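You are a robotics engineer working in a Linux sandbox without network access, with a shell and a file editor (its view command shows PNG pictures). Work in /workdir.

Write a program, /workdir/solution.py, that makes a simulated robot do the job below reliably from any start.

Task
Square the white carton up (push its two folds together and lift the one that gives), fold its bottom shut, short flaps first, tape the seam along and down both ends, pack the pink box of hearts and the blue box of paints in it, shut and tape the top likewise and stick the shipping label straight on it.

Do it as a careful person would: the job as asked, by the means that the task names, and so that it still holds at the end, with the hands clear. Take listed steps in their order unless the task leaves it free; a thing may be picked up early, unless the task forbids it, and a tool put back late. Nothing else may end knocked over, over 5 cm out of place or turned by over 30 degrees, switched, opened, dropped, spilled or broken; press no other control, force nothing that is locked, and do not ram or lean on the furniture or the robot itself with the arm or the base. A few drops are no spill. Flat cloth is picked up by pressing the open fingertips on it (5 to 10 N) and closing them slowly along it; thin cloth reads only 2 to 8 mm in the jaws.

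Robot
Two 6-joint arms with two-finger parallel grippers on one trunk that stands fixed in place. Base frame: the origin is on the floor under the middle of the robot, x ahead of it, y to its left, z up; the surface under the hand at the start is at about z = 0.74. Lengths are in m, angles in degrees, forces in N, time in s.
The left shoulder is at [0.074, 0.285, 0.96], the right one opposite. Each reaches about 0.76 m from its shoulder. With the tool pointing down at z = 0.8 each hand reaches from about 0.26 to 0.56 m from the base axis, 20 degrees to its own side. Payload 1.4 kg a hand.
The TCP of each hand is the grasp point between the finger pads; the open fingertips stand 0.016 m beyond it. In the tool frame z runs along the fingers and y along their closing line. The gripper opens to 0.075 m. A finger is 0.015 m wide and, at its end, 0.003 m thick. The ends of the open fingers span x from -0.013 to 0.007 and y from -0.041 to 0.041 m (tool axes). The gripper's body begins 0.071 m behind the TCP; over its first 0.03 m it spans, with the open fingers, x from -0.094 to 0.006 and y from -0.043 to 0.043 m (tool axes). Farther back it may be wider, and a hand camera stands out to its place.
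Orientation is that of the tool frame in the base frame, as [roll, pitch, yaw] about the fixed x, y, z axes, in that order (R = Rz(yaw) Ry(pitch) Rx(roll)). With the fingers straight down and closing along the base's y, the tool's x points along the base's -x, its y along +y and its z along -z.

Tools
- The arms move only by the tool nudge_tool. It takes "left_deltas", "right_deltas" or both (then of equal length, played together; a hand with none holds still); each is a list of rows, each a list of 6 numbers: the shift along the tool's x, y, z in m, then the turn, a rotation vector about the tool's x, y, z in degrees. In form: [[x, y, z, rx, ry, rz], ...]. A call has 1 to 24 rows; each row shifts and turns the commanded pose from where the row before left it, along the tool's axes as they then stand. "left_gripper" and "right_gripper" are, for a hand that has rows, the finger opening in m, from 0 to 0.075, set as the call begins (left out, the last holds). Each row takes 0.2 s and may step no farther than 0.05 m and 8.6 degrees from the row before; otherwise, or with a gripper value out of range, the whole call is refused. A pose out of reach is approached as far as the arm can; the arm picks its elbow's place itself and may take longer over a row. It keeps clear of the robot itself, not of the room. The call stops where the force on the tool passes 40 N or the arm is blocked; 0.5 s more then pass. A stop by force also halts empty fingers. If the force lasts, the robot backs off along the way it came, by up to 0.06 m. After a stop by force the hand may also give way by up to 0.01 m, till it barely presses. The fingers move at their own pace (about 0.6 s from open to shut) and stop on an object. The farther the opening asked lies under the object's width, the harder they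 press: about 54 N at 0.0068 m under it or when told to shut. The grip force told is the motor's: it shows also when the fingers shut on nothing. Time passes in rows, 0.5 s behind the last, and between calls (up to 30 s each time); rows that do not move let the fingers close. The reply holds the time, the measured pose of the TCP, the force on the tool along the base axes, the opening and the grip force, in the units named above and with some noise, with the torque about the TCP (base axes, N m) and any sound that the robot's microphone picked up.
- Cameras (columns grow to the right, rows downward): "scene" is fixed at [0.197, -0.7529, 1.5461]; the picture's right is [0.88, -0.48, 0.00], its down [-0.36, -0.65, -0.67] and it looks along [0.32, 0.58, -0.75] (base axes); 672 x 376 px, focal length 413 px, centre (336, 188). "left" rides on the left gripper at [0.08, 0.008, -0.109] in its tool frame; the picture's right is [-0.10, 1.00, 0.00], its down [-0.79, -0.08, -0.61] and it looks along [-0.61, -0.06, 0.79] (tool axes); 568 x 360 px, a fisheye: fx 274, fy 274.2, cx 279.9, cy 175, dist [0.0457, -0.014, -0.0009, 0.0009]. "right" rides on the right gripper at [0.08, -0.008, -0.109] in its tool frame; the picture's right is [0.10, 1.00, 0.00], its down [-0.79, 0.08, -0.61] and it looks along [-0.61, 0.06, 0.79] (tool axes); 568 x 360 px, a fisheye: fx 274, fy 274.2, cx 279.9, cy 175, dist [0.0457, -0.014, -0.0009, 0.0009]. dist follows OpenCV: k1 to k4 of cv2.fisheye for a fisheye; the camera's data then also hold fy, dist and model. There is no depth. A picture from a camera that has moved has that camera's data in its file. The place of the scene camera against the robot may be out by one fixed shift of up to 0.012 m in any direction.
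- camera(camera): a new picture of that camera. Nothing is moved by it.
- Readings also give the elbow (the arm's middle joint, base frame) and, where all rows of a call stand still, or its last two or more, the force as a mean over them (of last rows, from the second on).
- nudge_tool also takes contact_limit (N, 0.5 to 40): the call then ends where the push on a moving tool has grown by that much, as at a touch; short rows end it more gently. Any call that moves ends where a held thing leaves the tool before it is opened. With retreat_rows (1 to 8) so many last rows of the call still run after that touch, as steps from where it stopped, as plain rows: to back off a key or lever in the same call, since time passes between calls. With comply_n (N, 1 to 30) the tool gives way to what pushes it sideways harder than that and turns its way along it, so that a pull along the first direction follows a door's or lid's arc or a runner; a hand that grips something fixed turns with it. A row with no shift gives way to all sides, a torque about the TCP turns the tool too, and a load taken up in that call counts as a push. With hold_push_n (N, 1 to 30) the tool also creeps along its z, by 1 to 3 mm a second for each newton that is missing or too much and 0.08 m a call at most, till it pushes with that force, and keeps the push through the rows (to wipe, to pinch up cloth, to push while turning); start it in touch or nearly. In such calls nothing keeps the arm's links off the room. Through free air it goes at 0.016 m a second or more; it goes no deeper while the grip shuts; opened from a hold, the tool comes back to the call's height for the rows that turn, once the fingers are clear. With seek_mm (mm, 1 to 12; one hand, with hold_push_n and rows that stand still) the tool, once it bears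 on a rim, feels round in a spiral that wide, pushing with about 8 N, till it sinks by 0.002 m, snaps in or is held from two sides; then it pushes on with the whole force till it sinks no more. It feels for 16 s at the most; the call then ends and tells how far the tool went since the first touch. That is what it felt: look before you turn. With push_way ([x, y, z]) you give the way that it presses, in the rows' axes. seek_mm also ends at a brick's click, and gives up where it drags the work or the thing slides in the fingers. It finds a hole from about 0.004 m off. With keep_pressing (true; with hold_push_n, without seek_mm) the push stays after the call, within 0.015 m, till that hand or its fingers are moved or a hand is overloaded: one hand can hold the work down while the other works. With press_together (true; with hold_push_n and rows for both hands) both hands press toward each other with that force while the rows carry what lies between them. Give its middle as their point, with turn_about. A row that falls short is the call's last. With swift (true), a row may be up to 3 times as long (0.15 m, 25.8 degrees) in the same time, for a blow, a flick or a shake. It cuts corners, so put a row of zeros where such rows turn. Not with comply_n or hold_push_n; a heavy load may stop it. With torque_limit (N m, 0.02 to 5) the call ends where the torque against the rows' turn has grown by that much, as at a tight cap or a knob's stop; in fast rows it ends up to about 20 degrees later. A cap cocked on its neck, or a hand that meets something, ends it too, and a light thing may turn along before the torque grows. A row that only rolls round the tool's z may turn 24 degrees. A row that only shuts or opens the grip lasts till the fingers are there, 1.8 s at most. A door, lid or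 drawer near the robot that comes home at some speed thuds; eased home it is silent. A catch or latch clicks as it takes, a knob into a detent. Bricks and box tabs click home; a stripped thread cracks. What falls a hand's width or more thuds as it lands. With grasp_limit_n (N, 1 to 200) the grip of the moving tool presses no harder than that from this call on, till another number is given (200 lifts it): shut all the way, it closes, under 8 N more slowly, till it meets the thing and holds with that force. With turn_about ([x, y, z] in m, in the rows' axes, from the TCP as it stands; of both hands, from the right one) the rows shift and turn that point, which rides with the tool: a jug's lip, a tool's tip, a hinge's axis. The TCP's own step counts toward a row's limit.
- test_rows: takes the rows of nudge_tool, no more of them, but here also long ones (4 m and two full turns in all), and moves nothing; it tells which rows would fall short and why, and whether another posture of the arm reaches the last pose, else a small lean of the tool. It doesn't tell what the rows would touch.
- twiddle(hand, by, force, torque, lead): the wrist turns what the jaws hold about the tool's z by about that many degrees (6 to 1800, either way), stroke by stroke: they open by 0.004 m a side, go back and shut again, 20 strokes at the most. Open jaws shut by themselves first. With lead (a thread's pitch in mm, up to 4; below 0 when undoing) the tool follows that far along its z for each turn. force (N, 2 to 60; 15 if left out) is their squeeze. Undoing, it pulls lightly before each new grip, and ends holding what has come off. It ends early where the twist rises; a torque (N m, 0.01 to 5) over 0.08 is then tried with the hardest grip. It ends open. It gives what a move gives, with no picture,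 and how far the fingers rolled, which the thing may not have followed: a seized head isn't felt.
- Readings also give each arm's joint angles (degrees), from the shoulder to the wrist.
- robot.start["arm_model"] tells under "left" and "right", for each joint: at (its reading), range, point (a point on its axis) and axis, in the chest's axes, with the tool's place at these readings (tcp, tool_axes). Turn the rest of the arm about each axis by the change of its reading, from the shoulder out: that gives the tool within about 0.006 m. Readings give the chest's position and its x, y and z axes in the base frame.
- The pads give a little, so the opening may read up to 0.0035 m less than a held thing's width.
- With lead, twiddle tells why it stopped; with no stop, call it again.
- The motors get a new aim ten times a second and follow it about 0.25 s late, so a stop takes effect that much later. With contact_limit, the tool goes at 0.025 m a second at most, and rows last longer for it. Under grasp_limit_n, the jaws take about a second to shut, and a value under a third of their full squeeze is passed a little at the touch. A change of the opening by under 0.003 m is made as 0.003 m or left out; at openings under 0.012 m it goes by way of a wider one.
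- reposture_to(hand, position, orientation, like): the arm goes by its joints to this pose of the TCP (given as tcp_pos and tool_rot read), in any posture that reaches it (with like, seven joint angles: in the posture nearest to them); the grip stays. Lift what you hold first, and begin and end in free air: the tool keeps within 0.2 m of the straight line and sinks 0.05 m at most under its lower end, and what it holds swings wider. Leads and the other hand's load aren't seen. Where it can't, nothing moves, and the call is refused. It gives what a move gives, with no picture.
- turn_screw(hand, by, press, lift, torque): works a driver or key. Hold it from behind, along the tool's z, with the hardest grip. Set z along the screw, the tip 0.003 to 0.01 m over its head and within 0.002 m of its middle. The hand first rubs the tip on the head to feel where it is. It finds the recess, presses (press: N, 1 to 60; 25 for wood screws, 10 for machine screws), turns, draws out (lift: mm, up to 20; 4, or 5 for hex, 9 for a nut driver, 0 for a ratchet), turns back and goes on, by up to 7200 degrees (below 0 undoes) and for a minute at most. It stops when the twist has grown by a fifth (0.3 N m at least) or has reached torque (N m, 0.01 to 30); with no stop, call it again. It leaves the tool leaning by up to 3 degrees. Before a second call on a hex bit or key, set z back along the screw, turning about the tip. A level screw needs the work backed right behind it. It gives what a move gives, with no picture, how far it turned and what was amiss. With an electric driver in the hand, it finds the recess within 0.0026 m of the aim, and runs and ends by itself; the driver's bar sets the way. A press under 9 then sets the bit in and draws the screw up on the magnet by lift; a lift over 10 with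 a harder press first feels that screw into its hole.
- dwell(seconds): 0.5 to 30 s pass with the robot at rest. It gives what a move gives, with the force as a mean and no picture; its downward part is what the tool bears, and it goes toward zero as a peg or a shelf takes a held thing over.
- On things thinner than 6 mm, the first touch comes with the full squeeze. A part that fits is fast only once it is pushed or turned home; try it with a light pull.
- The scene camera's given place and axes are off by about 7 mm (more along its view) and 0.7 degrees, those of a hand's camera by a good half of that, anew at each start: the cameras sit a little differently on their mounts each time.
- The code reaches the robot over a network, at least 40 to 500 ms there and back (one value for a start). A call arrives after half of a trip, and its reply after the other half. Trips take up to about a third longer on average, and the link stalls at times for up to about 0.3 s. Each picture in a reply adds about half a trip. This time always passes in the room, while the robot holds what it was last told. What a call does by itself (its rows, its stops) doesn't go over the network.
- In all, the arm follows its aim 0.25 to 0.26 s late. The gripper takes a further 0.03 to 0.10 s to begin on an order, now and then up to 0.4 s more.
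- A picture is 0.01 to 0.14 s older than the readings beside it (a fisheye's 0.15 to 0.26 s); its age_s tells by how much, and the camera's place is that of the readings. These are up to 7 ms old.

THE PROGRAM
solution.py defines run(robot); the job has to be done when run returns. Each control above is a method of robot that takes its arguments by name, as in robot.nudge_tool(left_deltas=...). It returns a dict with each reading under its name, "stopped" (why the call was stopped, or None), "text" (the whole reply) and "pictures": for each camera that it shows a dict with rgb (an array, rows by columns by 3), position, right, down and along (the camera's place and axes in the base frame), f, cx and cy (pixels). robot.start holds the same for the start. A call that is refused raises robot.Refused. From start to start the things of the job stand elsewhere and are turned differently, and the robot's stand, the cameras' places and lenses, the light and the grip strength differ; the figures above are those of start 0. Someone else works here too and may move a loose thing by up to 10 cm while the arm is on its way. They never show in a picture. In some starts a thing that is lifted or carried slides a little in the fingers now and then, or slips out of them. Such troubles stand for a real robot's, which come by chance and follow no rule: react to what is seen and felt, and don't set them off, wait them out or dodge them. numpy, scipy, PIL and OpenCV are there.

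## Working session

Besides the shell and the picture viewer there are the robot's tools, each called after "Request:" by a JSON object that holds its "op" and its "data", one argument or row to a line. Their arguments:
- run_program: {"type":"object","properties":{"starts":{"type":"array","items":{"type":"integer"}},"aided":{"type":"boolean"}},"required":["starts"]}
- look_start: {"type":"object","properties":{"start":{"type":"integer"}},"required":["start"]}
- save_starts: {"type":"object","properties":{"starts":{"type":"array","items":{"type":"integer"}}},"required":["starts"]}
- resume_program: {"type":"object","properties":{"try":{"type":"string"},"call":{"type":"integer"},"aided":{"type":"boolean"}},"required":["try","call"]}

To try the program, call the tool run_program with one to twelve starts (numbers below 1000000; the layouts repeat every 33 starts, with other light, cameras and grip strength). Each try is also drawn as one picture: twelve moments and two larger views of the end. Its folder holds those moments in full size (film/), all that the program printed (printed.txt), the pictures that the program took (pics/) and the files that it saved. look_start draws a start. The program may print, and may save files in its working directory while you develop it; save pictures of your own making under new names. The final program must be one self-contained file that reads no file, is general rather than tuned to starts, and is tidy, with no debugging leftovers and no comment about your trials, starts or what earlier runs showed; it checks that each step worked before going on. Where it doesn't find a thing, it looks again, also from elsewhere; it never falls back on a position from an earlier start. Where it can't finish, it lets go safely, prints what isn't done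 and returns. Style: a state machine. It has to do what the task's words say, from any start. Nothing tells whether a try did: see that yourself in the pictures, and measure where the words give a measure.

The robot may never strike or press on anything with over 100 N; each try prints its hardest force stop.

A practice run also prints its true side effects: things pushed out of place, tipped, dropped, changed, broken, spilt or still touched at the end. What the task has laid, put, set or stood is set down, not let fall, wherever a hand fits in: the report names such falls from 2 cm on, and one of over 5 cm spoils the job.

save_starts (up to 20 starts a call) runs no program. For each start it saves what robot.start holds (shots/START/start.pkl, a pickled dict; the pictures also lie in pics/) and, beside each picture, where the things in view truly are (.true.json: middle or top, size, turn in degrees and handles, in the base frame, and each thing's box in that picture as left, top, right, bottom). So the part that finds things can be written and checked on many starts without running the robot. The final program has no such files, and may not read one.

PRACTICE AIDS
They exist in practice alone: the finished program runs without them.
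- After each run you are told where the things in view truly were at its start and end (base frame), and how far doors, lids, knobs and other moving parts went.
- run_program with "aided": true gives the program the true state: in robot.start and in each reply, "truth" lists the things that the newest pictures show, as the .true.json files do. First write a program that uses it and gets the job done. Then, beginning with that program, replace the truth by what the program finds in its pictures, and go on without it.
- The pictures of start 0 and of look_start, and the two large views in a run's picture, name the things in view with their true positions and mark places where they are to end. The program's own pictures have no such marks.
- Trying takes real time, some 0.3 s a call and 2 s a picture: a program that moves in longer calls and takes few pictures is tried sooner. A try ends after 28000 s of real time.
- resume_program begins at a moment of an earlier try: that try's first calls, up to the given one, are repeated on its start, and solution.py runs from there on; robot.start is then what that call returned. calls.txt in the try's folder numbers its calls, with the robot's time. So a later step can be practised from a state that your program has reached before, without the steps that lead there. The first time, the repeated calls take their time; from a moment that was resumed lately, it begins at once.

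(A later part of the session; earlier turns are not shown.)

```bash
cd /workdir && cat src/a_geometry.py src/b_arms.py
```

```text
"""Square up, fold, tape, pack and label a carton with a two-armed robot.

The program is a state machine (class Job). Lengths are in m, angles in degrees, forces in N,
all in the robot's base frame unless a name says otherwise.
"""
from dataclasses import dataclass, field, replace
from functools import partial
from itertools import combinations, product

import cv2
import numpy as np
from scipy.spatial.transform import Rotation


class Setback(Exception):
    """A step did not give the result that it should."""


# ---------------------------------------------------------------- geometry

X, Y, Z = np.eye(3)
ZERO = np.zeros(3)
LEVEL = X + Y
TABLE = 0.74


def vec(*values):
    return np.array(values, float)


def norm(v):
    return np.linalg.norm(v, axis=-1)


def unit(v):
    return v / np.maximum(norm(v), 1e-12)[..., None]


def sin(angle):
    return np.sin(np.radians(angle))


def cos(angle):
    return np.cos(np.radians(angle))


def wrap(angle, period=360):
    return (angle + period / 2) % period - period / 2


def heading(angle):
    return vec(cos(angle), sin(angle), 0)


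def azimuth(v):
    return np.degrees(np.arctan2(v[1], v[0]))


def at_height(p, z):
    return vec(p[0], p[1], z)


def turn(axis, angle=1.0):
    """The rotation by the rotation vector axis * angle."""
    return Rotation.from_rotvec(axis * angle, degrees=True).as_matrix()


def turn_between(a, b):
    """The rotation vector from orientation a to b, in a's axes."""
    return Rotation.from_matrix(a.T @ b).as_rotvec(degrees=True)


def frame(z, x):
    z = unit(z)
    x = unit(x - z * (x @ z))
    return np.column_stack([x, np.cross(z, x), z])


def tool(bearing, tilt, roll=0.0):
    """A hand whose fingers point down, raised by tilt toward bearing and rolled about themselves."""
    return turn(Z, bearing) @ turn(Y, 180 - tilt) @ turn(Z, roll)


@dataclass
class Block:
    """An upright box: its middle, its size and the bearing of its first side."""
    middle: np.ndarray
    size: np.ndarray
    bearing: float = 0.0

    def distance(self, points):
        local = np.abs((points - self.middle) @ turn(Z, self.bearing)) - self.size / 2
        return norm(np.maximum(local, 0)) + np.minimum(local.max(-1), 0)

    def corners(self):
        signs = np.array(list(product((-0.5, 0.5), repeat=3)))
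        return self.middle + (signs * self.size) @ turn(Z, self.bearing).T


def cheapest(plans, failure):
    """The plan with the least cost, which is its first item, without that cost."""
    best = min(plans, key=lambda plan: plan[0], default=[np.inf])
    if not np.isfinite(best[0]):
        raise Setback(failure)
    return best[1:]


def beads(start, end, radius, count):
    """A row of spheres (x, y, z, radius)."""
    return np.c_[np.linspace(start, end, count), np.full(count, radius)]


def placed(spheres, p, R):
    """Spheres given in the frame (p, R), in the base frame; p and R may be stacks."""
    middles = spheres[..., :3] @ np.swapaxes(R, -1, -2) + p[..., None, :]
    return np.concatenate([middles, np.broadcast_to(spheres[..., 3:], middles[..., :1].shape)], -1)


# ---------------------------------------------------------------- kinematics

SIDES = {'left': 1, 'right': -1}
LOWER = vec(-148, -88, 2, -88, 2, -118)
UPPER = vec(173, 118, 175, 88, 178, 118)
UPPER_ARM, FOREARM, ELBOW_STEP, WRIST_LINK = 0.264, 0.245, 0.06, 0.074
WRIST_TO_TCP = vec(0.044, 0, 0.1663)
TIP = vec(-0.003, 0, 0.016)
OPEN = 0.075
ROBOT_BODY = [Block(vec(-0.05, 0, 0.45), vec(0.4, 0.9, 0.8)), Block(vec(-0.045, 0, 1.3), vec(0.08, 0.08, 1))]


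def shoulder(side):
    return vec(0.06, 0.3 * side, 0.96)


def linkage(side, q):
    """Joint points, joint axes, TCP and tool orientation for joint angles q (or a stack of them)."""
    q1, q2, q3, q4, q5, q6 = np.moveaxis(np.asarray(q, float)[..., None], -2, 0)
    out = cos(q1) * X - side * sin(q1) * Y
    across, up = np.cross(Z, out), np.broadcast_to(Z, out.shape)

    def pitched(angle):
        return cos(angle) * out - sin(angle) * up, sin(angle) * out + cos(angle) * up

    fore, fore_up = pitched(q2 + q3 - 90)
    link, link_up = pitched(q2 + q3 + q4 - 90)
    yaw, roll = side * (q5 - 90), -side * q6
    z, y = cos(yaw) * link + sin(yaw) * across, cos(yaw) * across - sin(yaw) * link
    R = np.stack([sin(roll) * y - cos(roll) * link_up, cos(roll) * y + sin(roll) * link_up, z], -1)
    base = shoulder(side) + 0.02 * out
    elbow = base + UPPER_ARM * pitched(q2)[1]
    knuckle = elbow + FOREARM * fore + ELBOW_STEP * fore_up
    wrist = knuckle + WRIST_LINK * link
    points = np.stack([base - 0.02 * out, base, elbow, knuckle, wrist, wrist], -2)
    axes = np.stack([-side * up, across, across, across, side * link_up, -side * z], -2)
    return points, axes, wrist + R @ WRIST_TO_TCP, R


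def forward(side, q):
    return linkage(side, q)[2:]


def inverse(side, p, R):
    """Joint angles for a TCP pose, and how many degrees they are inside their range (below 0: outside)."""
    wrist = p - R @ WRIST_TO_TCP - shoulder(side)
    bearing = azimuth(wrist)
    out, across = heading(bearing), heading(bearing + 90)
    x, y, z = R.T
    pitch = wrap(np.degrees(np.arctan2(-z[2], z @ out)) - 90) + 90
    yaw = np.degrees(np.arcsin(np.clip(z @ across, -1, 1)))
    roll = np.degrees(np.arctan2(x @ across, y @ across))
    ahead, above = wrist @ out - 0.02 - WRIST_LINK * cos(pitch), wrist[2] + WRIST_LINK * sin(pitch)
    span, fore = np.hypot(ahead, above), np.hypot(FOREARM, ELBOW_STEP)
    bend = np.arccos(np.clip((span ** 2 - UPPER_ARM ** 2 - fore ** 2) / (2 * UPPER_ARM * fore), -1, 1))
    q2 = np.degrees(np.arctan2(ahead, above) - np.arctan2(fore * np.sin(bend), UPPER_ARM + fore * np.cos(bend)))
    q3 = np.degrees(bend + np.arctan2(ELBOW_STEP, FOREARM))
    q = vec(-side * bearing, q2, q3, pitch - q2 - q3 + 90, 90 + side * yaw, -side * roll)
    return q, min((q - LOWER).min(), (UPPER - q).min(), 500 * (UPPER_ARM + fore - span))


def jacobian(side, q, point):
    """Shift of a point on the hand and turn of the hand, for a radian of each joint."""
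    points, axes = linkage(side, q)[:2]
    return np.vstack([np.cross(axes, point - points).T, axes.T])


def hand_spheres(gap):
    parts = [beads((-0.044, 0, -0.11), (-0.044, 0, -0.17), 0.036, 3),
             beads((-0.004, -0.036, -0.074), (-0.004, 0.036, -0.074), 0.015, 4),
             beads((0.01, 0, -0.125), (0.07, 0, -0.12), 0.008, 4), [(0.087, 0, -0.118, 0.02)]]
    for sign in (1, -1):
        y = sign * gap / 2
        parts += [beads((0, y + sign * 0.002, 0.010), (0, y + sign * 0.005, -0.026), 0.008, 5),
                  beads((-0.001, y + sign * 0.008, -0.041), (-0.001, y + sign * 0.012, -0.057), 0.013, 2),
                  beads((-0.012, y + sign * 0.003, -0.002), (-0.065, y + sign * 0.008, -0.06), 0.008, 7),
                  beads((-0.016, y + sign * 0.007, -0.03), (-0.03, y + sign * 0.01, -0.056), 0.013, 3),
                  beads((-0.016, sign * 0.026, -0.09), (-0.076, sign * 0.026, -0.086), 0.021, 3)]
    return np.vstack(parts)


def arm_spheres(side, q, hand):
    """Spheres that cover an arm, with those of the hand given in the tool frame."""
    points, axes, p, R = linkage(side, q)
    _, base, elbow, knuckle, wrist, _ = np.moveaxis(points, -2, 0)
    back = side * axes[..., 4, :]
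    links = [(base, elbow, 0.04, 6), (elbow, knuckle, 0.038, 7),
             (knuckle + 0.03 * back, wrist + 0.065 * back, 0.036, 3), (wrist, wrist, 0.036, 1)]
    parts = []
    for start, end, radius, count in links:
        middles = np.linspace(start, end, count, axis=-2)
        parts.append(np.concatenate([middles, np.full_like(middles[..., :1], radius)], -1))
    return np.concatenate(parts + [placed(hand, p, R)], -2)


def sphere_gap(a, b):
    """The least gap between two sets of spheres; either may be a stack."""
    square = ((a[..., :3] ** 2).sum(-1)[..., :, None] + (b[..., :3] ** 2).sum(-1)[..., None, :]
              - 2 * a[..., :3] @ np.swapaxes(b[..., :3], -1, -2))
    return (np.sqrt(np.maximum(square, 0)) - a[..., :, None, 3] - b[..., None, :, 3]).min((-1, -2))


# ---------------------------------------------------------------- arms

STIFFNESS = np.radians([80, 80, 80, 10, 10, 10])  # N m a degree
FLEX = vec(0.04, 0.04, 0.04, 0.6, 0.6, 0.6)  # degrees a N m that the motors' readings miss
FRICTION = vec(0.3, 0.7, 1.0, 0.9, 0.55, 0.58)  # degrees
TRIM_LIMIT = vec(3, 4.5, 4, 14, 12, 12)
HAND_WEIGHT, HAND_CENTRE = 9.5, vec(-0.04, 0, -0.11)
ARM_GUARD = 0.02
ELBOW_ROOM = 0.035
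SIGHT = vec(-0.37, 0, 0.93)  # the middle of a hand camera's free view, in the tool frame


class Slipped(Setback):
    """What a hand carried has left it."""


@dataclass
class Aim:
    """The tool point `at` is to be at p, with the tool turned R, pushing with `force`.

    Along the direction `soft` the place is left to what the tool touches.
    """
    p: np.ndarray
    R: np.ndarray
    at: np.ndarray = field(default_factory=TIP.copy)
    force: np.ndarray = field(default_factory=ZERO.copy)
    soft: np.ndarray = None

    @property
    def tcp(self):
        return self.p - self.R @ self.at

    def by(self, shift):
        return replace(self, p=self.p + shift)

    def back(self, distance):
        return self.by(-distance * self.R[:, 2])

    def pushing(self, force, soft=None):
        return replace(self, force=force, soft=soft)


@dataclass
class Load:
    """What a hand carries, in the tool frame."""
    weight: float
    centre: np.ndarray
    spheres: np.ndarray


class Arm:
    """One arm: where it truly is, and which commands bring its soft joints to an aim."""

    def __init__(self, name, start):
        self.name, self.side = name, SIDES[name]
        self.offset, self.trim, self.sense = np.zeros((3, 6))
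        self.base = ZERO, np.eye(3)
        self.friction = FRICTION.copy()
        self.load = self.aim = None
        self.adrift = False
        self.read(start)
        self.command, self.aim = self.reading, self.here()
        picture, (p, R) = start['pictures'][name], self.reading
        self.given_mount = R.T @ (picture['position'] - p), R.T @ camera_axes(picture)
        self.mount = self.given_mount

    def read(self, reply):
        turned = Rotation.from_euler('xyz', reply[self.name + '_tool_rot'], degrees=True)
        self.reading = np.array(reply[self.name + '_tcp_pos']), turned.as_matrix()
        self.gap = reply[self.name + '_finger_gap']
        self.locate()

    def locate(self):
        self.q = self.true_angles(inverse(self.side, *self.reading)[0])
        self.p, self.R = self.pose(self.q)

    def pose(self, q):
        p, R = forward(self.side, q)
        return self.base[0] + p @ self.base[1].T, self.base[1] @ R

    def solve(self, aim):
        return inverse(self.side, (aim.tcp - self.base[0]) @ self.base[1], self.base[1].T @ aim.R)

    def true_angles(self, read):
        q = read + self.offset
        return q - FLEX * (self.hand_torque(q) + self.work_torque(q, self.aim))

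    def torque(self, q, at, force):
        p, R = forward(self.side, q)
        return force @ jacobian(self.side, q, p + R @ at)[:3]

    def hand_torque(self, q):
        return self.torque(q, HAND_CENTRE, HAND_WEIGHT * Z)

    def work_torque(self, q, aim):
        carrying = self.torque(q, self.load.centre, self.load.weight * Z) if self.load else 0
        return carrying + (self.torque(q, aim.at, aim.force) if aim else 0)

    def point(self, at=TIP):
        return self.p + self.R @ at

    def faces(self, point):
        return unit((point - self.point(self.mount[0])) @ self.R) @ SIGHT > cos(48)

    def leaning(self, p, lean, bearing=0):
        """Fingers down at p, their closing line across a bearing, leant away from the shoulder for reach."""
        return turn(np.cross(unit((p - shoulder(self.side)) * LEVEL), Z), lean) @ tool(bearing, 0)

    def eased(self, aim):
        """The aim leant away from the shoulder just as far as the arm's reach needs."""
        axis = np.cross(unit((aim.p - shoulder(self.side)) * LEVEL), Z)
        aims = [replace(aim, R=turn(axis, lean) @ aim.R) for lean in range(0, 45, 2)]
        return next((each for each in aims if self.margin(each) > 6), aims[-1])

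    def here(self, at=TIP):
        return Aim(self.point(at), self.R, at)

    def posture(self, q):
        return Aim(*self.pose(q), ZERO)

    def angles(self, aim):
        return self.solve(aim)[0]

    def margin(self, *aims):
        """How many degrees the joints stay inside their range at these aims."""
        least = []
        for aim in aims:
            q, margin = self.solve(aim)
            least.append(min(margin + 4, (q - self.offset - LOWER).min(), (UPPER + self.offset - q).min()))
        return min(least)

    def spheres(self, q=None, gap=None):
        hand = hand_spheres(self.gap if gap is None else gap)
        hand = np.vstack([hand, self.load.spheres]) if self.load else hand
        return placed(arm_spheres(self.side, self.q if q is None else q, hand), *self.base)

    def yielded(self, aim, lead=0.0):
        if aim.soft is None:
            return aim
        ahead = (self.point(aim.at) - aim.p) @ aim.soft + lead * np.sign(aim.force @ aim.soft)
        return aim.by(aim.soft * np.clip(ahead, -0.02, 0.02))

    def between(self, a, b, share, by_joints):
        if by_joints:
            p, R = self.pose(self.angles(a) * (1 - share) + self.angles(b) * share)
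            p = p + R @ b.at
        else:
            p, R = (a.tcp + a.R @ b.at) * (1 - share) + b.p * share, a.R @ turn(turn_between(a.R, b.R), share)
        return Aim(p, R, b.at, a.force * (1 - share) + b.force * share)

    def commands(self, aims):
        """Joint commands for a way, with an allowance for sag and for friction."""
        resting, self.sense = self.q, np.zeros(6)
        commands = [inverse(self.side, *self.command)[0]]
        for aim in aims:
            q, margin = self.solve(aim)
            if margin < -4:
                raise Setback(f'the {self.name} hand cannot reach {aim.p.round(2)}')
            moves = np.abs(q - resting) > 0.12
            self.sense, resting = np.where(moves, np.sign(q - resting), self.sense), np.where(moves, q, resting)
            work = self.work_torque(q, aim)
            q = q - self.offset + FLEX * (work + self.hand_torque(q)) + work / STIFFNESS
            commands.append(np.clip(q + self.trim + self.friction * self.sense, LOWER + 1 + vec(0, 0, 15, 0, 0, 0),
                                    UPPER - 1))
        return commands


def stride(a, b, step, angle):
    """How many rows it takes from pose a to pose b."""
    return max(1, int(np.ceil(max(norm(b[0] - a[0]) / step, norm(turn_between(a[1], b[1])) / angle))))


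class Rig:
    """Both arms and the cameras."""

    def __init__(self, robot):
        self.robot = robot
        self.arms = {name: Arm(name, robot.start) for name in SIDES}
        self.left, self.right = self.arms.values()
        self.scene_pose = None
        self.obstacles = {'table': Block(vec(0.7, 0, TABLE - 0.1), vec(1.2, 3, 0.2))}
        self.heard = ''
        self.random = np.random.default_rng(0)

    def other(self, arm):
        return self.left if arm is self.right else self.right

    def call(self, control, **arguments):
        try:
            reply = getattr(self.robot, control)(**arguments)
        except self.robot.Refused as refusal:
            raise Setback(f'{control} was refused: {refusal}')
        for arm in self.arms.values():
            arm.read(reply)
        self.heard += ''.join(line for line in reply['text'].splitlines() if line.startswith('heard'))
        return reply

    def send(self, poses, jaws, **options):
        """Plays commanded poses as rows; tells why they were stopped, if they were."""
        for first in range(0, len(next(iter(poses.values()))), 24):
            arguments = {name + '_gripper': float(np.clip(gap, 0, OPEN)) for name, gap in jaws.items()}
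            for name, way in poses.items():
                way = [self.arms[name].command] + way[first:first + 24]
                arguments[name + '_deltas'] = [[*map(float, R.T @ (p2 - p)), *map(float, turn_between(R, R2))]
                                               for (p, R), (p2, R2) in zip(way, way[1:])]
            reply = self.call('nudge_tool', **arguments, **options)
            short = [arm for name, arm in self.arms.items() if f'{name} hand out of reach' in reply['text']]
            for name, way in poses.items():
                self.arms[name].command = way[first:first + 24][-1]
            for arm in self.arms.values() if reply['stopped'] else short:
                arm.command, arm.adrift = arm.reading, arm.adrift or not reply['stopped']
            if reply['stopped'] or short:
                return reply['stopped'] or 'a hand fell short of its way'
        return None

    def way_points(self, legs, step, angle, by_joints):
        """Aims at even steps along the legs, equally many for each hand."""
        points = {name: [] for name in legs}
        last = {name: self.arms[name].yielded(self.arms[name].aim) for name in legs}
        for k in range(max(map(len, legs.values()))):
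            goal = {name: self.arms[name].yielded(way[min(k, len(way) - 1)], 0.002) for name, way in legs.items()}
            count = max(stride((last[name].tcp, last[name].R), (aim.tcp, aim.R), step, angle)
                        for name, aim in goal.items())
            for name, aim in goal.items():
                points[name] += [self.arms[name].between(last[name], aim, (i + 1) / count, by_joints)
                                 for i in range(count)]
            last = goal
        return points

    def poses(self, points, still):
        commands = {name: self.arms[name].commands(aims) for name, aims in points.items()}
        poses = {name: [] for name in points}
        for k in range(len(next(iter(points.values())))):
            count = max(stride(forward(SIDES[name], way[k]), forward(SIDES[name], way[k + 1]), 0.044, 7.8)
                        for name, way in commands.items())
            count = max(count, *(int(np.abs(way[k + 1] - way[k]).max() / 10) + 1 for way in commands.values()))
            for name, way in commands.items():
                poses[name] += zip(*forward(SIDES[name], np.linspace(way[k], way[k + 1], count + 1)[1:]))
        return {name: way + way[-1:] * still for name, way in poses.items()}

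    def move(self, left=None, right=None, times=1, gain=0.7, step=0.03, angle=6, still=2, free=False,
             by_joints=False, jaws=None, retries=2):
        """Takes each hand through its aims, then trims its commands by `gain` of what is missing.

        A free move starts untrimmed. `times` repeats the last aim.
        """
        legs = {name: way if isinstance(way, list) else [way] for name, way in zip(SIDES, (left, right)) if way}
        arms = [self.arms[name] for name in legs]
        for _ in range(times):
            points = self.way_points(legs, step, angle, by_joints)
            before = {arm.name: arm.q for arm in arms}
            for arm in arms:
                arm.trim = arm.trim * (not free)
            poses = self.poses(points, still)
            for arm in arms:
                legs[arm.name] = legs[arm.name][-1:]
                arm.aim = legs[arm.name][0]
            stopped = self.send(poses, jaws or {})
            if stopped:
                return self.after_stop(stopped, retries, gain=gain, step=step, jaws=jaws)
            for arm in arms:
                missing = arm.angles(arm.yielded(arm.aim)) - arm.q
                if not free:
                    arm.trim = np.clip(arm.trim + gain * missing, -TRIM_LIMIT, TRIM_LIMIT)
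                elif still >= 3 and not arm.load:
                    lag = np.clip(missing * arm.sense, -0.6, 0.6) * (np.abs(arm.q - before[arm.name]) > 1.5)
                    arm.friction = np.clip(arm.friction + 0.25 * lag, 0.4 * FRICTION, 1.8 * FRICTION)

    def after_stop(self, reason, retries, **options):
        """A stop drops both hands' commands. Card that springs out of empty jaws is no reason to end a move."""
        goals = {name: arm.aim for name, arm in self.arms.items()}
        for arm in self.arms.values():
            arm.aim = arm.here(arm.aim.at)
        if 'held thing' in reason:
            for arm in self.arms.values():
                if arm.load and f'{arm.name} hand' in reason:
                    arm.load = None
                    raise Slipped(f'the {arm.name} hand lost what it held')
            if retries:
                return self.move(**goals, **options, retries=retries - 1)
        for arm in self.arms.values():
            arm.trim = np.zeros(6)
        raise Setback(reason)

    def grip(self, limit=200, **gaps):
        stopped = self.send({name: [self.arms[name].command] for name in gaps}, gaps, grasp_limit_n=limit)
        if stopped:
            self.after_stop(stopped, 0)

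    def anchor(self, arm):
        """Makes the commanded pose known again after a row fell short."""
        p, R = arm.reading
        self.call('reposture_to', hand=arm.name, position=p.tolist(),
                  orientation=Rotation.from_matrix(R).as_euler('xyz', degrees=True).tolist())
        arm.command, arm.adrift, arm.aim = (p, R), False, arm.here()

    def clearance(self, arm, q, other, ignore=()):
        spheres = arm.spheres(q)
        gaps = [sphere_gap(spheres, other) - ARM_GUARD]
        lower = spheres[..., 6:, :]
        for block in ROBOT_BODY + [block for name, block in self.obstacles.items() if name not in ignore]:
            gaps.append((block.distance(lower[..., :3]) - lower[..., 3]).min(-1))
        return np.min(gaps, 0)

    def route(self, arm, goal, other, ignore):
        """Postures that lead round the obstacles to the goal, and how far the way cuts into them."""
        def judge(vias):
            ends = np.broadcast_to([arm.q, goal], (len(vias), 2, 6))
            corners = np.concatenate([ends[:, :1], vias, ends[:, 1:]], 1)
            way = np.linspace(corners[:, :-1], corners[:, 1:], 8, endpoint=False, axis=2).reshape(len(vias), -1, 6)
            gaps, tcp = self.clearance(arm, way, other, ignore), forward(arm.side, way)[0]
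            wanted = np.minimum(ELBOW_ROOM, (at_ends + 0.25 * norm(tcp[:, :, None] - end_points)).min(-1) - 0.004)
            lack = np.maximum(wanted - gaps, 0).max(1)
            return lack, lack * 100 + np.abs(np.diff(corners, axis=1)).max(2).sum(1) / 400

        at_ends = self.clearance(arm, np.array([arm.q, goal]), other, ignore)
        end_points = forward(arm.side, np.array([arm.q, goal]))[0]
        best, spread = np.linspace(arm.q, goal, 4)[1:3], np.full((2, 6), 22.0)
        lack = judge(best[None])[0][0]
        if lack == 0:
            return [], 0
        for _ in range(7):
            noise = self.random.normal(size=(60, 2, 6)) + self.random.normal(size=(60, 1, 6))
            vias = np.clip(best + 0.7 * spread * noise, LOWER + vec(90, 45, 35, 10, 15, 10), UPPER - 10)
            vias[0] = best
            lacks, costs = judge(vias)
            elite = np.argsort(costs)[:8]
            best, lack, spread = vias[elite[0]], lacks[elite[0]], 0.5 * spread + 0.5 * vias[elite].std(0)
        return [arm.posture(q) for q in best], lack

    def travel(self, left=None, right=None, jaws=None, ignore=()):
        """Takes the hands through free air, round the known things and each other."""
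        goals = {name: aim for name, aim in zip(SIDES, (left, right)) if aim}
        options = dict(free=True, by_joints=True, step=0.045, angle=8, still=3)
        for name in goals:
            if self.arms[name].adrift:
                self.anchor(self.arms[name])
        ends = {name: self.arms[name].angles(aim) for name, aim in goals.items()}
        if len(goals) == 2:
            ways = [np.linspace(arm.q, ends[name], 16) for name, arm in self.arms.items()]
            gaps = np.minimum(self.clearance(self.left, ways[0], self.right.spheres(ways[1]), ignore),
                              self.clearance(self.right, ways[1], self.left.spheres(ways[0]), ignore))
            if gaps.min() >= min(ELBOW_ROOM, gaps[0], gaps[-1]) - 0.002:
                return self.move(**goals, jaws=jaws, **options)

        def blocked(name):
            arm = self.arms[name]
            return -sphere_gap(arm.spheres(ends[name]), self.other(arm).spheres())

        for name in sorted(goals, key=blocked):
            arm = self.arms[name]
            vias, lack = self.route(arm, ends[name], self.other(arm).spheres(), ignore)
            if lack > ELBOW_ROOM:
                raise Setback(f'the {name} hand has no free way')
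            self.move(**{name: vias + [goals[name]]}, jaws={name: jaws[name]} if name in (jaws or {}) else None,
                      **options)

    def vantage(self, arm, point, views, distance=0.34):
        """A free posture from which a hand's camera sees a point, from another side than the views do."""
        q = self.random.uniform(LOWER + vec(75, 50, 30, 12, 20, 12), UPPER - vec(100, 40, 35, 12, 20, 12), (40000, 6))
        p, R = arm.pose(q)
        sight = point - p - R @ arm.mount[0]
        ray = unit(sight)
        cost = (6 * norm(np.einsum('ni,nij->nj', ray, R) - SIGHT) + 8 * np.abs(norm(sight) - distance)
                + 2 * np.abs(ray[:, 2] + 0.72) + np.abs(q - arm.q).max(1) / 200)
        for view in views:
            cost += 0.8 * np.exp(-4 * norm(ray - unit(point - view.position)) ** 2)
        best = np.argsort(cost)[:300]
        room = self.clearance(arm, q[best], self.other(arm).spheres())
        return arm.posture(q[best[np.argmin(cost[best] + 100 * np.maximum(0.05 - room, 0))]])

    def look(self, camera):
        picture = self.robot.camera(camera=camera)['pictures'][camera]
        view = View(camera, picture, np.vstack([arm.spheres() for arm in self.arms.values()]))
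        if camera in self.arms:
            arm = self.arms[camera]
            R = view.axes @ arm.given_mount[1].T
            view.read = inverse(arm.side, view.position - R @ arm.given_mount[0], R)[0]
        self.place(view)
        return view

    def place(self, view):
        """Gives a view its calibrated pose."""
        if view.camera in self.arms:
            arm = self.arms[view.camera]
            view.q = arm.true_angles(view.read)
            p, R = arm.pose(view.q)
            view.position, view.axes = p + R @ arm.mount[0], R @ arm.mount[1]
        elif self.scene_pose:
            view.position, view.axes = self.scene_pose
```

```bash
cd /workdir && cat src/f_carton.py src/g_scene.py src/h_carrying.py
```

```text
# ---------------------------------------------------------------- the opened carton

HALF_LENGTH, HALF_WIDTH = LENGTH / 2 + CARD, WIDTH / 2 + CARD
RIM_HEIGHT = {'lying': TABLE + 2 * HALF_WIDTH, 'bottom up': TABLE + LONG_FLAP + HEIGHT + 0.002,
              'upright': TABLE + HEIGHT + 0.003}


@dataclass
class Carton:
    """The carton as a tube: lying on its front wall, standing on its top flaps, or upright.

    Its state is x, y, the bearing of u (along the seam, to the robot's right), the angle from u to the end walls,
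    and how far the upper flaps are folded in: right, left (the short ones), back and front (the long ones).
    """
    stance: str
    state: np.ndarray

    @property
    def u(self):
        return heading(self.state[2])

    @property
    def v(self):
        return heading(self.state[2] + 90)

    @property
    def rim(self):
        return at_height(self.state, RIM_HEIGHT[self.stance])

    @property
    def flaps(self):
        return self.state[4:]

    def at(self, along, across=0.0, up=0.0):
        return self.rim + along * self.u + across * self.v + up * Z

    def shape(self, state):
        long, short = HALF_LENGTH * X, HALF_WIDTH * heading(state[3])
        walls = [(long, short, SHORT_FLAP, CARD), (-long, -short, SHORT_FLAP, CARD),
                 (short, -long, LONG_FLAP, 0), (-short, long, LONG_FLAP, 0)]
        faces, depth = [], HEIGHT + 0.003
        for (middle, half, flap, drop), fold in zip(walls, state[4:]):
            inward, hinge = unit(np.cross(Z, half)), half - 0.006 * unit(half) * (0.6 + drop / CARD)
            faces += [quad(middle - drop * Z, half, (drop - depth) * Z),
                      quad(middle - drop * Z, hinge, flap * (cos(fold) * Z + sin(fold) * inward))]
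            if self.stance != 'upright':
                faces.append(quad(middle - depth * Z, hinge, (drop - flap + 0.001) * Z))
        if self.stance == 'upright':
            faces.append(quad(-short - depth * Z, long, 2 * short))
        if self.stance == 'lying':
            return posed((faces + short + depth / 2 * Z) @ turn(X, -90) + TABLE * Z, state)
        return posed(faces + RIM_HEIGHT[self.stance] * Z, state)

    def block(self):
        corners = self.shape(self.state).reshape(-1, 3) @ turn(Z, self.state[2])
        low, high = corners.min(0), corners.max(0)
        return Block(turn(Z, self.state[2]) @ (low + high) / 2, high - low, self.state[2])


# ---------------------------------------------------------------- what is where

# Poses (x, y, z, bearing, tilt, roll) of the left and right hand from which the table is first looked over.
SURVEY = [((0.36, 0.23, 0.90, -80, 5, -90), (0.31, -0.19, 0.90, -60, 30, -65)),
          ((0.44, -0.05, 0.95, -5, 35, 45), (0.36, -0.46, 0.90, -35, 10, -45)),
          ((0.42, 0.24, 0.91, 35, 40, 90), (0.45, -0.10, 1.00, 70, 35, 35)),
          ((0.50, 0.25, 0.98, -20, 20, 40), (0.47, -0.43, 0.93, 35, 30, 100)),
          ((0.34, 0.37, 0.88, -55, 5, -65), (0.48, -0.20, 0.94, -10, 15, 45)),
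          ((0.49, 0.19, 0.94, -50, 40, -60), (0.47, -0.44, 0.94, -65, 30, 25)),
          ((0.28, 0.11, 0.92, -60, 30, -70), (0.48, -0.16, 0.90, 20, 35, 95)),
          ((0.44, 0.20, 0.99, 35, 30, -30), (0.45, -0.51, 0.92, -60, 20, 20)),
          ((0.47, 0.23, 0.91, 35, 5, -35), (0.44, -0.59, 0.95, -30, 25, 55))]
WELL_SEEN, PLAINLY_SEEN = 0.6, 0.7


def pose_aim(pose):
    return Aim(vec(*pose[:3]), tool(*pose[3:]))


def rest(name):
    """Where a hand waits, out of the way of the other."""
    return pose_aim((0.36, 0.34 * SIDES[name], 0.95, 0, 15, 0))


class Scene:
    """Where the things were last seen, and the ways to look for them."""

    def __init__(self, rig):
        self.rig = rig
        self.places = {}
        self.carton = None
        self.front = self.left_end = None

    def note(self, name, place):
        self.places[name] = place
        self.rig.obstacles[name] = block_at(place, *ROOM[name])

    def note_carton(self, carton):
        self.carton = carton
        self.rig.obstacles['carton'] = carton.block()

    def forget(self, name):
        self.rig.obstacles.pop(name, None)

    def room(self, points, ignore=()):
        """How far points are from the robot's body and from the things on the table."""
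        blocks = [block for name, block in self.rig.obstacles.items() if name not in ('table', *ignore)]
        return np.min([block.distance(points) for block in blocks + ROBOT_BODY], 0)

    def survey(self):
        rig, views = self.rig, []
        rig.obstacles['unknown'] = Block(vec(0.6, 0, TABLE), vec(0.9, 2, 0.18))
        for poses in SURVEY:
            rig.travel(*map(pose_aim, poses))
            views += [rig.look('left'), rig.look('right')]
        views.append(rig.look('scene'))
        marks = calibrate(rig, views)
        self.front, self.left_end = find_table(views)
        for name in FINDERS:
            self.find(name, rig.arms.values(), views=views)
        self.forget('unknown')
        rig.obstacles['leaflet'] = find_leaflet(marks, [rig.obstacles[name] for name in FINDERS])

    def pictures(self, point):
        return [self.rig.look(camera) for camera in ['scene'] + [name for name, arm in self.rig.arms.items()
                                                                 if arm.faces(point)]]

    def look_again(self, arm, point, views):
        self.rig.travel(**{arm.name: self.rig.vantage(arm, point, views)})
        return views + [self.rig.look(arm.name)]

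    def find(self, name, free=(), views=None):
        """Finds a loose thing, first near where it was. Free hands go to look from elsewhere if need be."""
        last, free = self.places.get(name), list(free)
        views = views or self.pictures(at_height(last, TABLE))

        def allowed(points, reach):
            inside = anywhere(points) if last is None else near(last, reach)(points)
            return inside & ~near(self.places['gun'], 0.14)(points) if name in BOXES else inside

        for attempt in range(5):
            found = FINDERS[name](views, partial(allowed, reach=0.13 + 0.1 * attempt))
            if found.support > WELL_SEEN and found.doubt[:2].max() < 0.0015:
                self.note(name, found.state)
                return found.state
            if not free:
                break
            centre = found.state if last is None or attempt % 2 else last
            views = self.look_again(free[attempt % len(free)], at_height(centre, TABLE), views)
        raise Setback(f'the {name} was not found')

    def still_at(self, name, place, tolerance, free):
        """Whether a thing lies where it was, seen without taking a hand away."""
        aims = [arm.aim for arm in free]
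        shift = self.find(name, free) - place
        stayed = all(arm.aim is aim for arm, aim in zip(free, aims))
        return stayed and norm(shift[:2]) < tolerance and abs(wrap(shift[2], 180)) < 500 * tolerance

    def measure(self, expected, spread, free=(), doubt=0.0012):
        """Fits the carton to new pictures, starting from how it is expected, then from guesses round that."""
        free, middle = list(free), expected.rim - 0.04 * Z
        views, guess = self.pictures(middle), expected.state
        for attempt in range(4):
            found = fit(expected.shape, guess, spread, views, 'card')
            for noise in self.rig.random.normal(size=(6 + 8 * attempt, len(spread))):
                if found.support < PLAINLY_SEEN:
                    other = fit(expected.shape, expected.state + (2 + attempt) * noise * spread, spread, views, 'card')
                    found = max(found, other, key=lambda each: each.support)
            if found.support > WELL_SEEN and found.doubt[:2].max() < doubt:
                self.note_carton(replace(expected, state=found.state))
                return self.carton
            if not free:
                break
            views, guess = self.look_again(free[attempt % len(free)], middle, views), found.state
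        raise Setback('the carton is not as expected')


# ---------------------------------------------------------------- carrying the boxes and the gun

HOVER, CARRY = 0.04, 0.045


@dataclass
class Grip:
    """How a thing is taken, and the load that it is in its own frame, whose origin lies on the table."""
    opening: float
    width: float
    squeeze: float
    load: Load


def box_grip(size):
    middle = size[2] / 2 * Z
    return Grip(OPEN, size[1], 15, Load(0.7, middle, beads(middle - 0.042 * X, middle + 0.042 * X, 0.024, 5)))


GRIPS = {name: box_grip(size) for name, (size, _) in BOXES.items()}
GRIPS['gun'] = Grip(0.06, 0.021, 200, Load(4.5, vec(0.075, 0.02, 0.029), np.vstack([
    beads((-0.09, 0, 0), (0.03, 0, 0), 0.017, 5), beads((0.15, -0.015, 0), GUN_ROLLER, 0.028, 2),
    [(*GUN_ROLL + 0.03 * heading(angle), 0.03) for angle in range(0, 360, 45)]]) + (0, 0, 0.029, 0)))


def outline(size):
    """Points round a footprint."""
    faces = box_faces((*-size[:2] / 2, 0), (*size[:2] / 2, TABLE - 0.1))[-1:]
    return np.vstack([faces[0], edge_points(faces, np.full(4, 7))[0]])


class Carrier:
    """Picks things up and sets them down with one hand."""

    def __init__(self, scene, hand):
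        self.scene, self.rig, self.arm = scene, scene.rig, scene.rig.arms[hand]

    def go(self, way, **options):
        self.rig.move(**{self.arm.name: way}, **options)

    def grasp_cost(self, name, grasp):
        margin = self.arm.margin(grasp, grasp.by(0.06 * Z))
        if margin < 3:
            return np.inf
        spheres = self.arm.spheres(self.arm.angles(grasp), GRIPS[name].opening)
        room = (self.scene.room(spheres[:, :3], (name, 'sheet')) - spheres[:, 3]).min()
        return max(12 - margin, 0) / 10 + 200 * max(0.008 - room, 0)

    def pick(self, name, planner):
        """Takes a thing by the grasp that a planner gives first, once it is seen to lie under the hand."""
        arm, grip = self.arm, GRIPS[name]
        for _ in range(4):
            place, plan = self.scene.places[name], planner()
            self.rig.travel(**{arm.name: plan[0].by(HOVER * Z)}, jaws={arm.name: grip.opening})
            if self.scene.still_at(name, place, 0.008, [arm]):
                break
        else:
            raise Setback(f'the {name} does not keep still')
        grasp = plan[0].by((self.scene.places[name] - place) * LEVEL)
        self.go(grasp.by(0.025 * Z))
        self.go(grasp, times=2)
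        self.rig.grip(grip.squeeze, **{arm.name: 0})
        if abs(arm.gap - grip.width) > 0.007:
            raise Setback(f'the {name} is not in the jaws')
        origin = (at_height(self.scene.places[name], TABLE) - arm.p) @ arm.R
        axes = grasp.R.T @ turn(Z, place[2])
        arm.load = Load(grip.load.weight, origin + axes @ grip.load.centre, placed(grip.load.spheres, origin, axes))
        self.scene.forget(name)
        self.go(grasp.by(CARRY * Z), free=True)
        return plan

    def let_go(self, release, opening):
        self.go(release.by(0.012 * Z), times=2)
        self.go(release.by(-0.002 * Z), gain=0)
        self.arm.load = None
        self.go(release, gain=0)
        self.rig.grip(**{self.arm.name: opening})

    def put(self, name, release, spot):
        self.rig.travel(**{self.arm.name: release.by(CARRY * Z)})
        self.let_go(release, GRIPS[name].opening)
        self.go(release.by(0.06 * Z), free=True)
        self.scene.note(name, spot)
        self.scene.find(name, [self.arm])


def box_grasp(name, place, flip, tilt, lean=0, offset=0.0, base=TABLE):
    """The jaws across a box, tilted along it and leant across it, off its middle toward the hand's camera."""
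    top = at_height(place, base + BOXES[name][0][2] - 0.004) - offset * heading(place[2] + flip)
    return Aim(top, turn(Z, place[2] + flip) @ turn(X, lean) @ tool(0, tilt), ZERO)


class Boxes(Carrier):
    """Takes the boxes out of the way, and later into the carton."""

    def best_grasp(self, name, place, flip, tilt, offset=0.0):
        grasps = [(abs(lean) / 10, box_grasp(name, place, flip, tilt, lean, offset)) for lean in (0, -8, 8, -18, 18)]
        return min(((cost + self.grasp_cost(name, grasp), grasp) for cost, grasp in grasps), key=lambda pair: pair[0])

    def intrusion(self, name, place, keep_out):
        """How far a box at this place reaches into a block, beyond the table, or too near other things."""
        points = posed(outline(BOXES[name][0]), place)
        return max(-keep_out.distance(points).min(), self.scene.front + 0.015 - points[:, 0].min(),
                   points[:, 1].max() - self.scene.left_end + 0.005, 0.025 - self.scene.room(points, [name]).min())

    def plan_shift(self, name, keep_out):
        """Grasps that take a box from its place to a handy one outside a block."""
        place = self.scene.places[name]

        def spot_cost(spot):
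            reach = norm((spot - shoulder(1))[:2])
            return (60 * max(self.intrusion(name, spot, keep_out), 0) + 12 * max(reach - 0.42, 0.2 - reach, 0)
                    + spot[0] + spot[1] + abs(spot[2] + 60) / 300)

        spots = [vec(*spot) for spot in product(np.arange(self.scene.front + 0.04, 0.6, 0.02),
                                                np.arange(0.18, 0.44, 0.016), range(-90, 1, 18))]
        plans, spots = [], sorted(spots, key=spot_cost)[:30:3]
        for flip, tilt in product((0, 180), range(-20, 51, 10)):
            cost, grasp = self.best_grasp(name, place, flip, tilt)
            for spot, spot_flip in product(spots, (0, 180)) if np.isfinite(cost) else ():
                release_cost, release = self.best_grasp(name, spot, spot_flip, tilt)
                plans.append((cost + release_cost + abs(tilt) / 40 + 2 * spot_cost(spot), grasp, release, spot))
        return cheapest(plans, f'the {name} is out of reach')

    def shift(self, name, keep_out):
        self.put(name, *self.pick(name, partial(self.plan_shift, name, keep_out))[1:])

    def plan_packing(self, name):
        """A grasp and a release in the carton. The lower box is held so that the camera passes outside the flap."""
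        carton, lower = self.scene.carton, name == PACKING_ORDER[0]
        base = TABLE + 2 * CARD + (0 if lower else BOXES[PACKING_ORDER[0]][0][2])
        offset, plans = 0.022 if lower else 0.01, []
        for flip, tilt in product((0, 180), (-7, -2, 4) if lower else (-7, 0, 6)):
            cost, grasp = self.best_grasp(name, self.scene.places[name], flip, tilt, offset)
            release = box_grasp(name, carton.state[:3], 0, min(tilt, -5) if lower else tilt, 0, offset, base)
            plans.append((cost + abs(tilt - (-7 if lower else 2)) / 10, grasp, release))
        return cheapest(plans, f'the {name} cannot be taken upright')

    def pack(self, name):
        release = self.pick(name, partial(self.plan_packing, name))[1]
        heights = np.linspace(self.scene.carton.rim[2] + LONG_FLAP + 0.055, release.p[2] + 0.025, 5)
        way = [self.arm.eased(replace(release, p=at_height(release.p, z))) for z in heights]
        self.rig.travel(left=way[0])
        self.go(way[0])
        self.go(way[1:], step=0.015)
        self.let_go(self.arm.eased(release), BOXES[name][0][1] + 0.016)
        self.go(way[::-1], step=0.02, free=True)


def gun_grasp(place, tilt, backward=False):
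    return Aim(at_height(place, GUN_HEIGHT), tool(place[2] + 180 * backward, tilt), ZERO)


class Gun(Carrier):
    """Turns the gun so that it can be taken for taping, which is with the hand's camera over the roll."""

    def __init__(self, scene, hand):
        super().__init__(scene, hand)
        self.home = self.parking = self.slant = None

    def plan_move(self, spots, spot_cost):
        place, plans = self.scene.places['gun'], []
        for tilt, backward in product(range(0, 51, 8), (False, True)):
            grasp = gun_grasp(place, tilt, backward)
            cost = self.grasp_cost('gun', grasp) + abs(tilt - 8) / 40
            for spot in spots if np.isfinite(cost) else ():
                release = gun_grasp(spot, tilt, backward)
                plans.append((cost + self.grasp_cost('gun', release) + spot_cost(spot), grasp, release, spot))
        return cheapest(plans, 'the gun is out of reach')

    def parking_cost(self, spot):
        roll, nose = posed(np.array([GUN_ROLL, GUN_ROLLER]), spot)
        astray = max(self.scene.front + 0.07 - roll[0], -0.52 - roll[1], roll[1] + 0.43, nose[1] + 0.35,
                     0.05 - self.scene.room(at_height(nose, TABLE), ['gun']), 0)
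        margin = self.arm.margin(*(gun_grasp(spot, slant, True).by(up * Z) for slant in (0, 9) for up in (0, 0.06)))
        return 100 * astray + max(16 - margin, 0) / 4 + abs(spot[2] - 65) / 100

    def turn_round(self):
        spots = sorted((vec(*spot) for spot in product(np.arange(0.28, 0.46, 0.02), np.arange(-0.6, -0.47, 0.02),
                                                       range(40, 90, 6))), key=self.parking_cost)[:24]
        _, release, spot = self.pick('gun', partial(self.plan_move, spots, self.parking_cost))
        self.home = self.scene.places['gun'] if self.home is None else self.home
        self.put('gun', release, spot)

    def plan_taking(self, slant):
        grasp = gun_grasp(self.scene.places['gun'], slant, True)
        return cheapest([(self.grasp_cost('gun', grasp), grasp)], 'the gun does not lie handy')

    def take(self, slant):
        self.pick('gun', partial(self.plan_taking, slant))
        self.parking, self.slant = self.scene.places['gun'], slant

    def park(self):
        self.put('gun', gun_grasp(self.parking, self.slant, True), self.parking)

    def put_back(self):
        self.put('gun', *self.pick('gun', partial(self.plan_move, [self.home], lambda spot: 0))[1:])
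```

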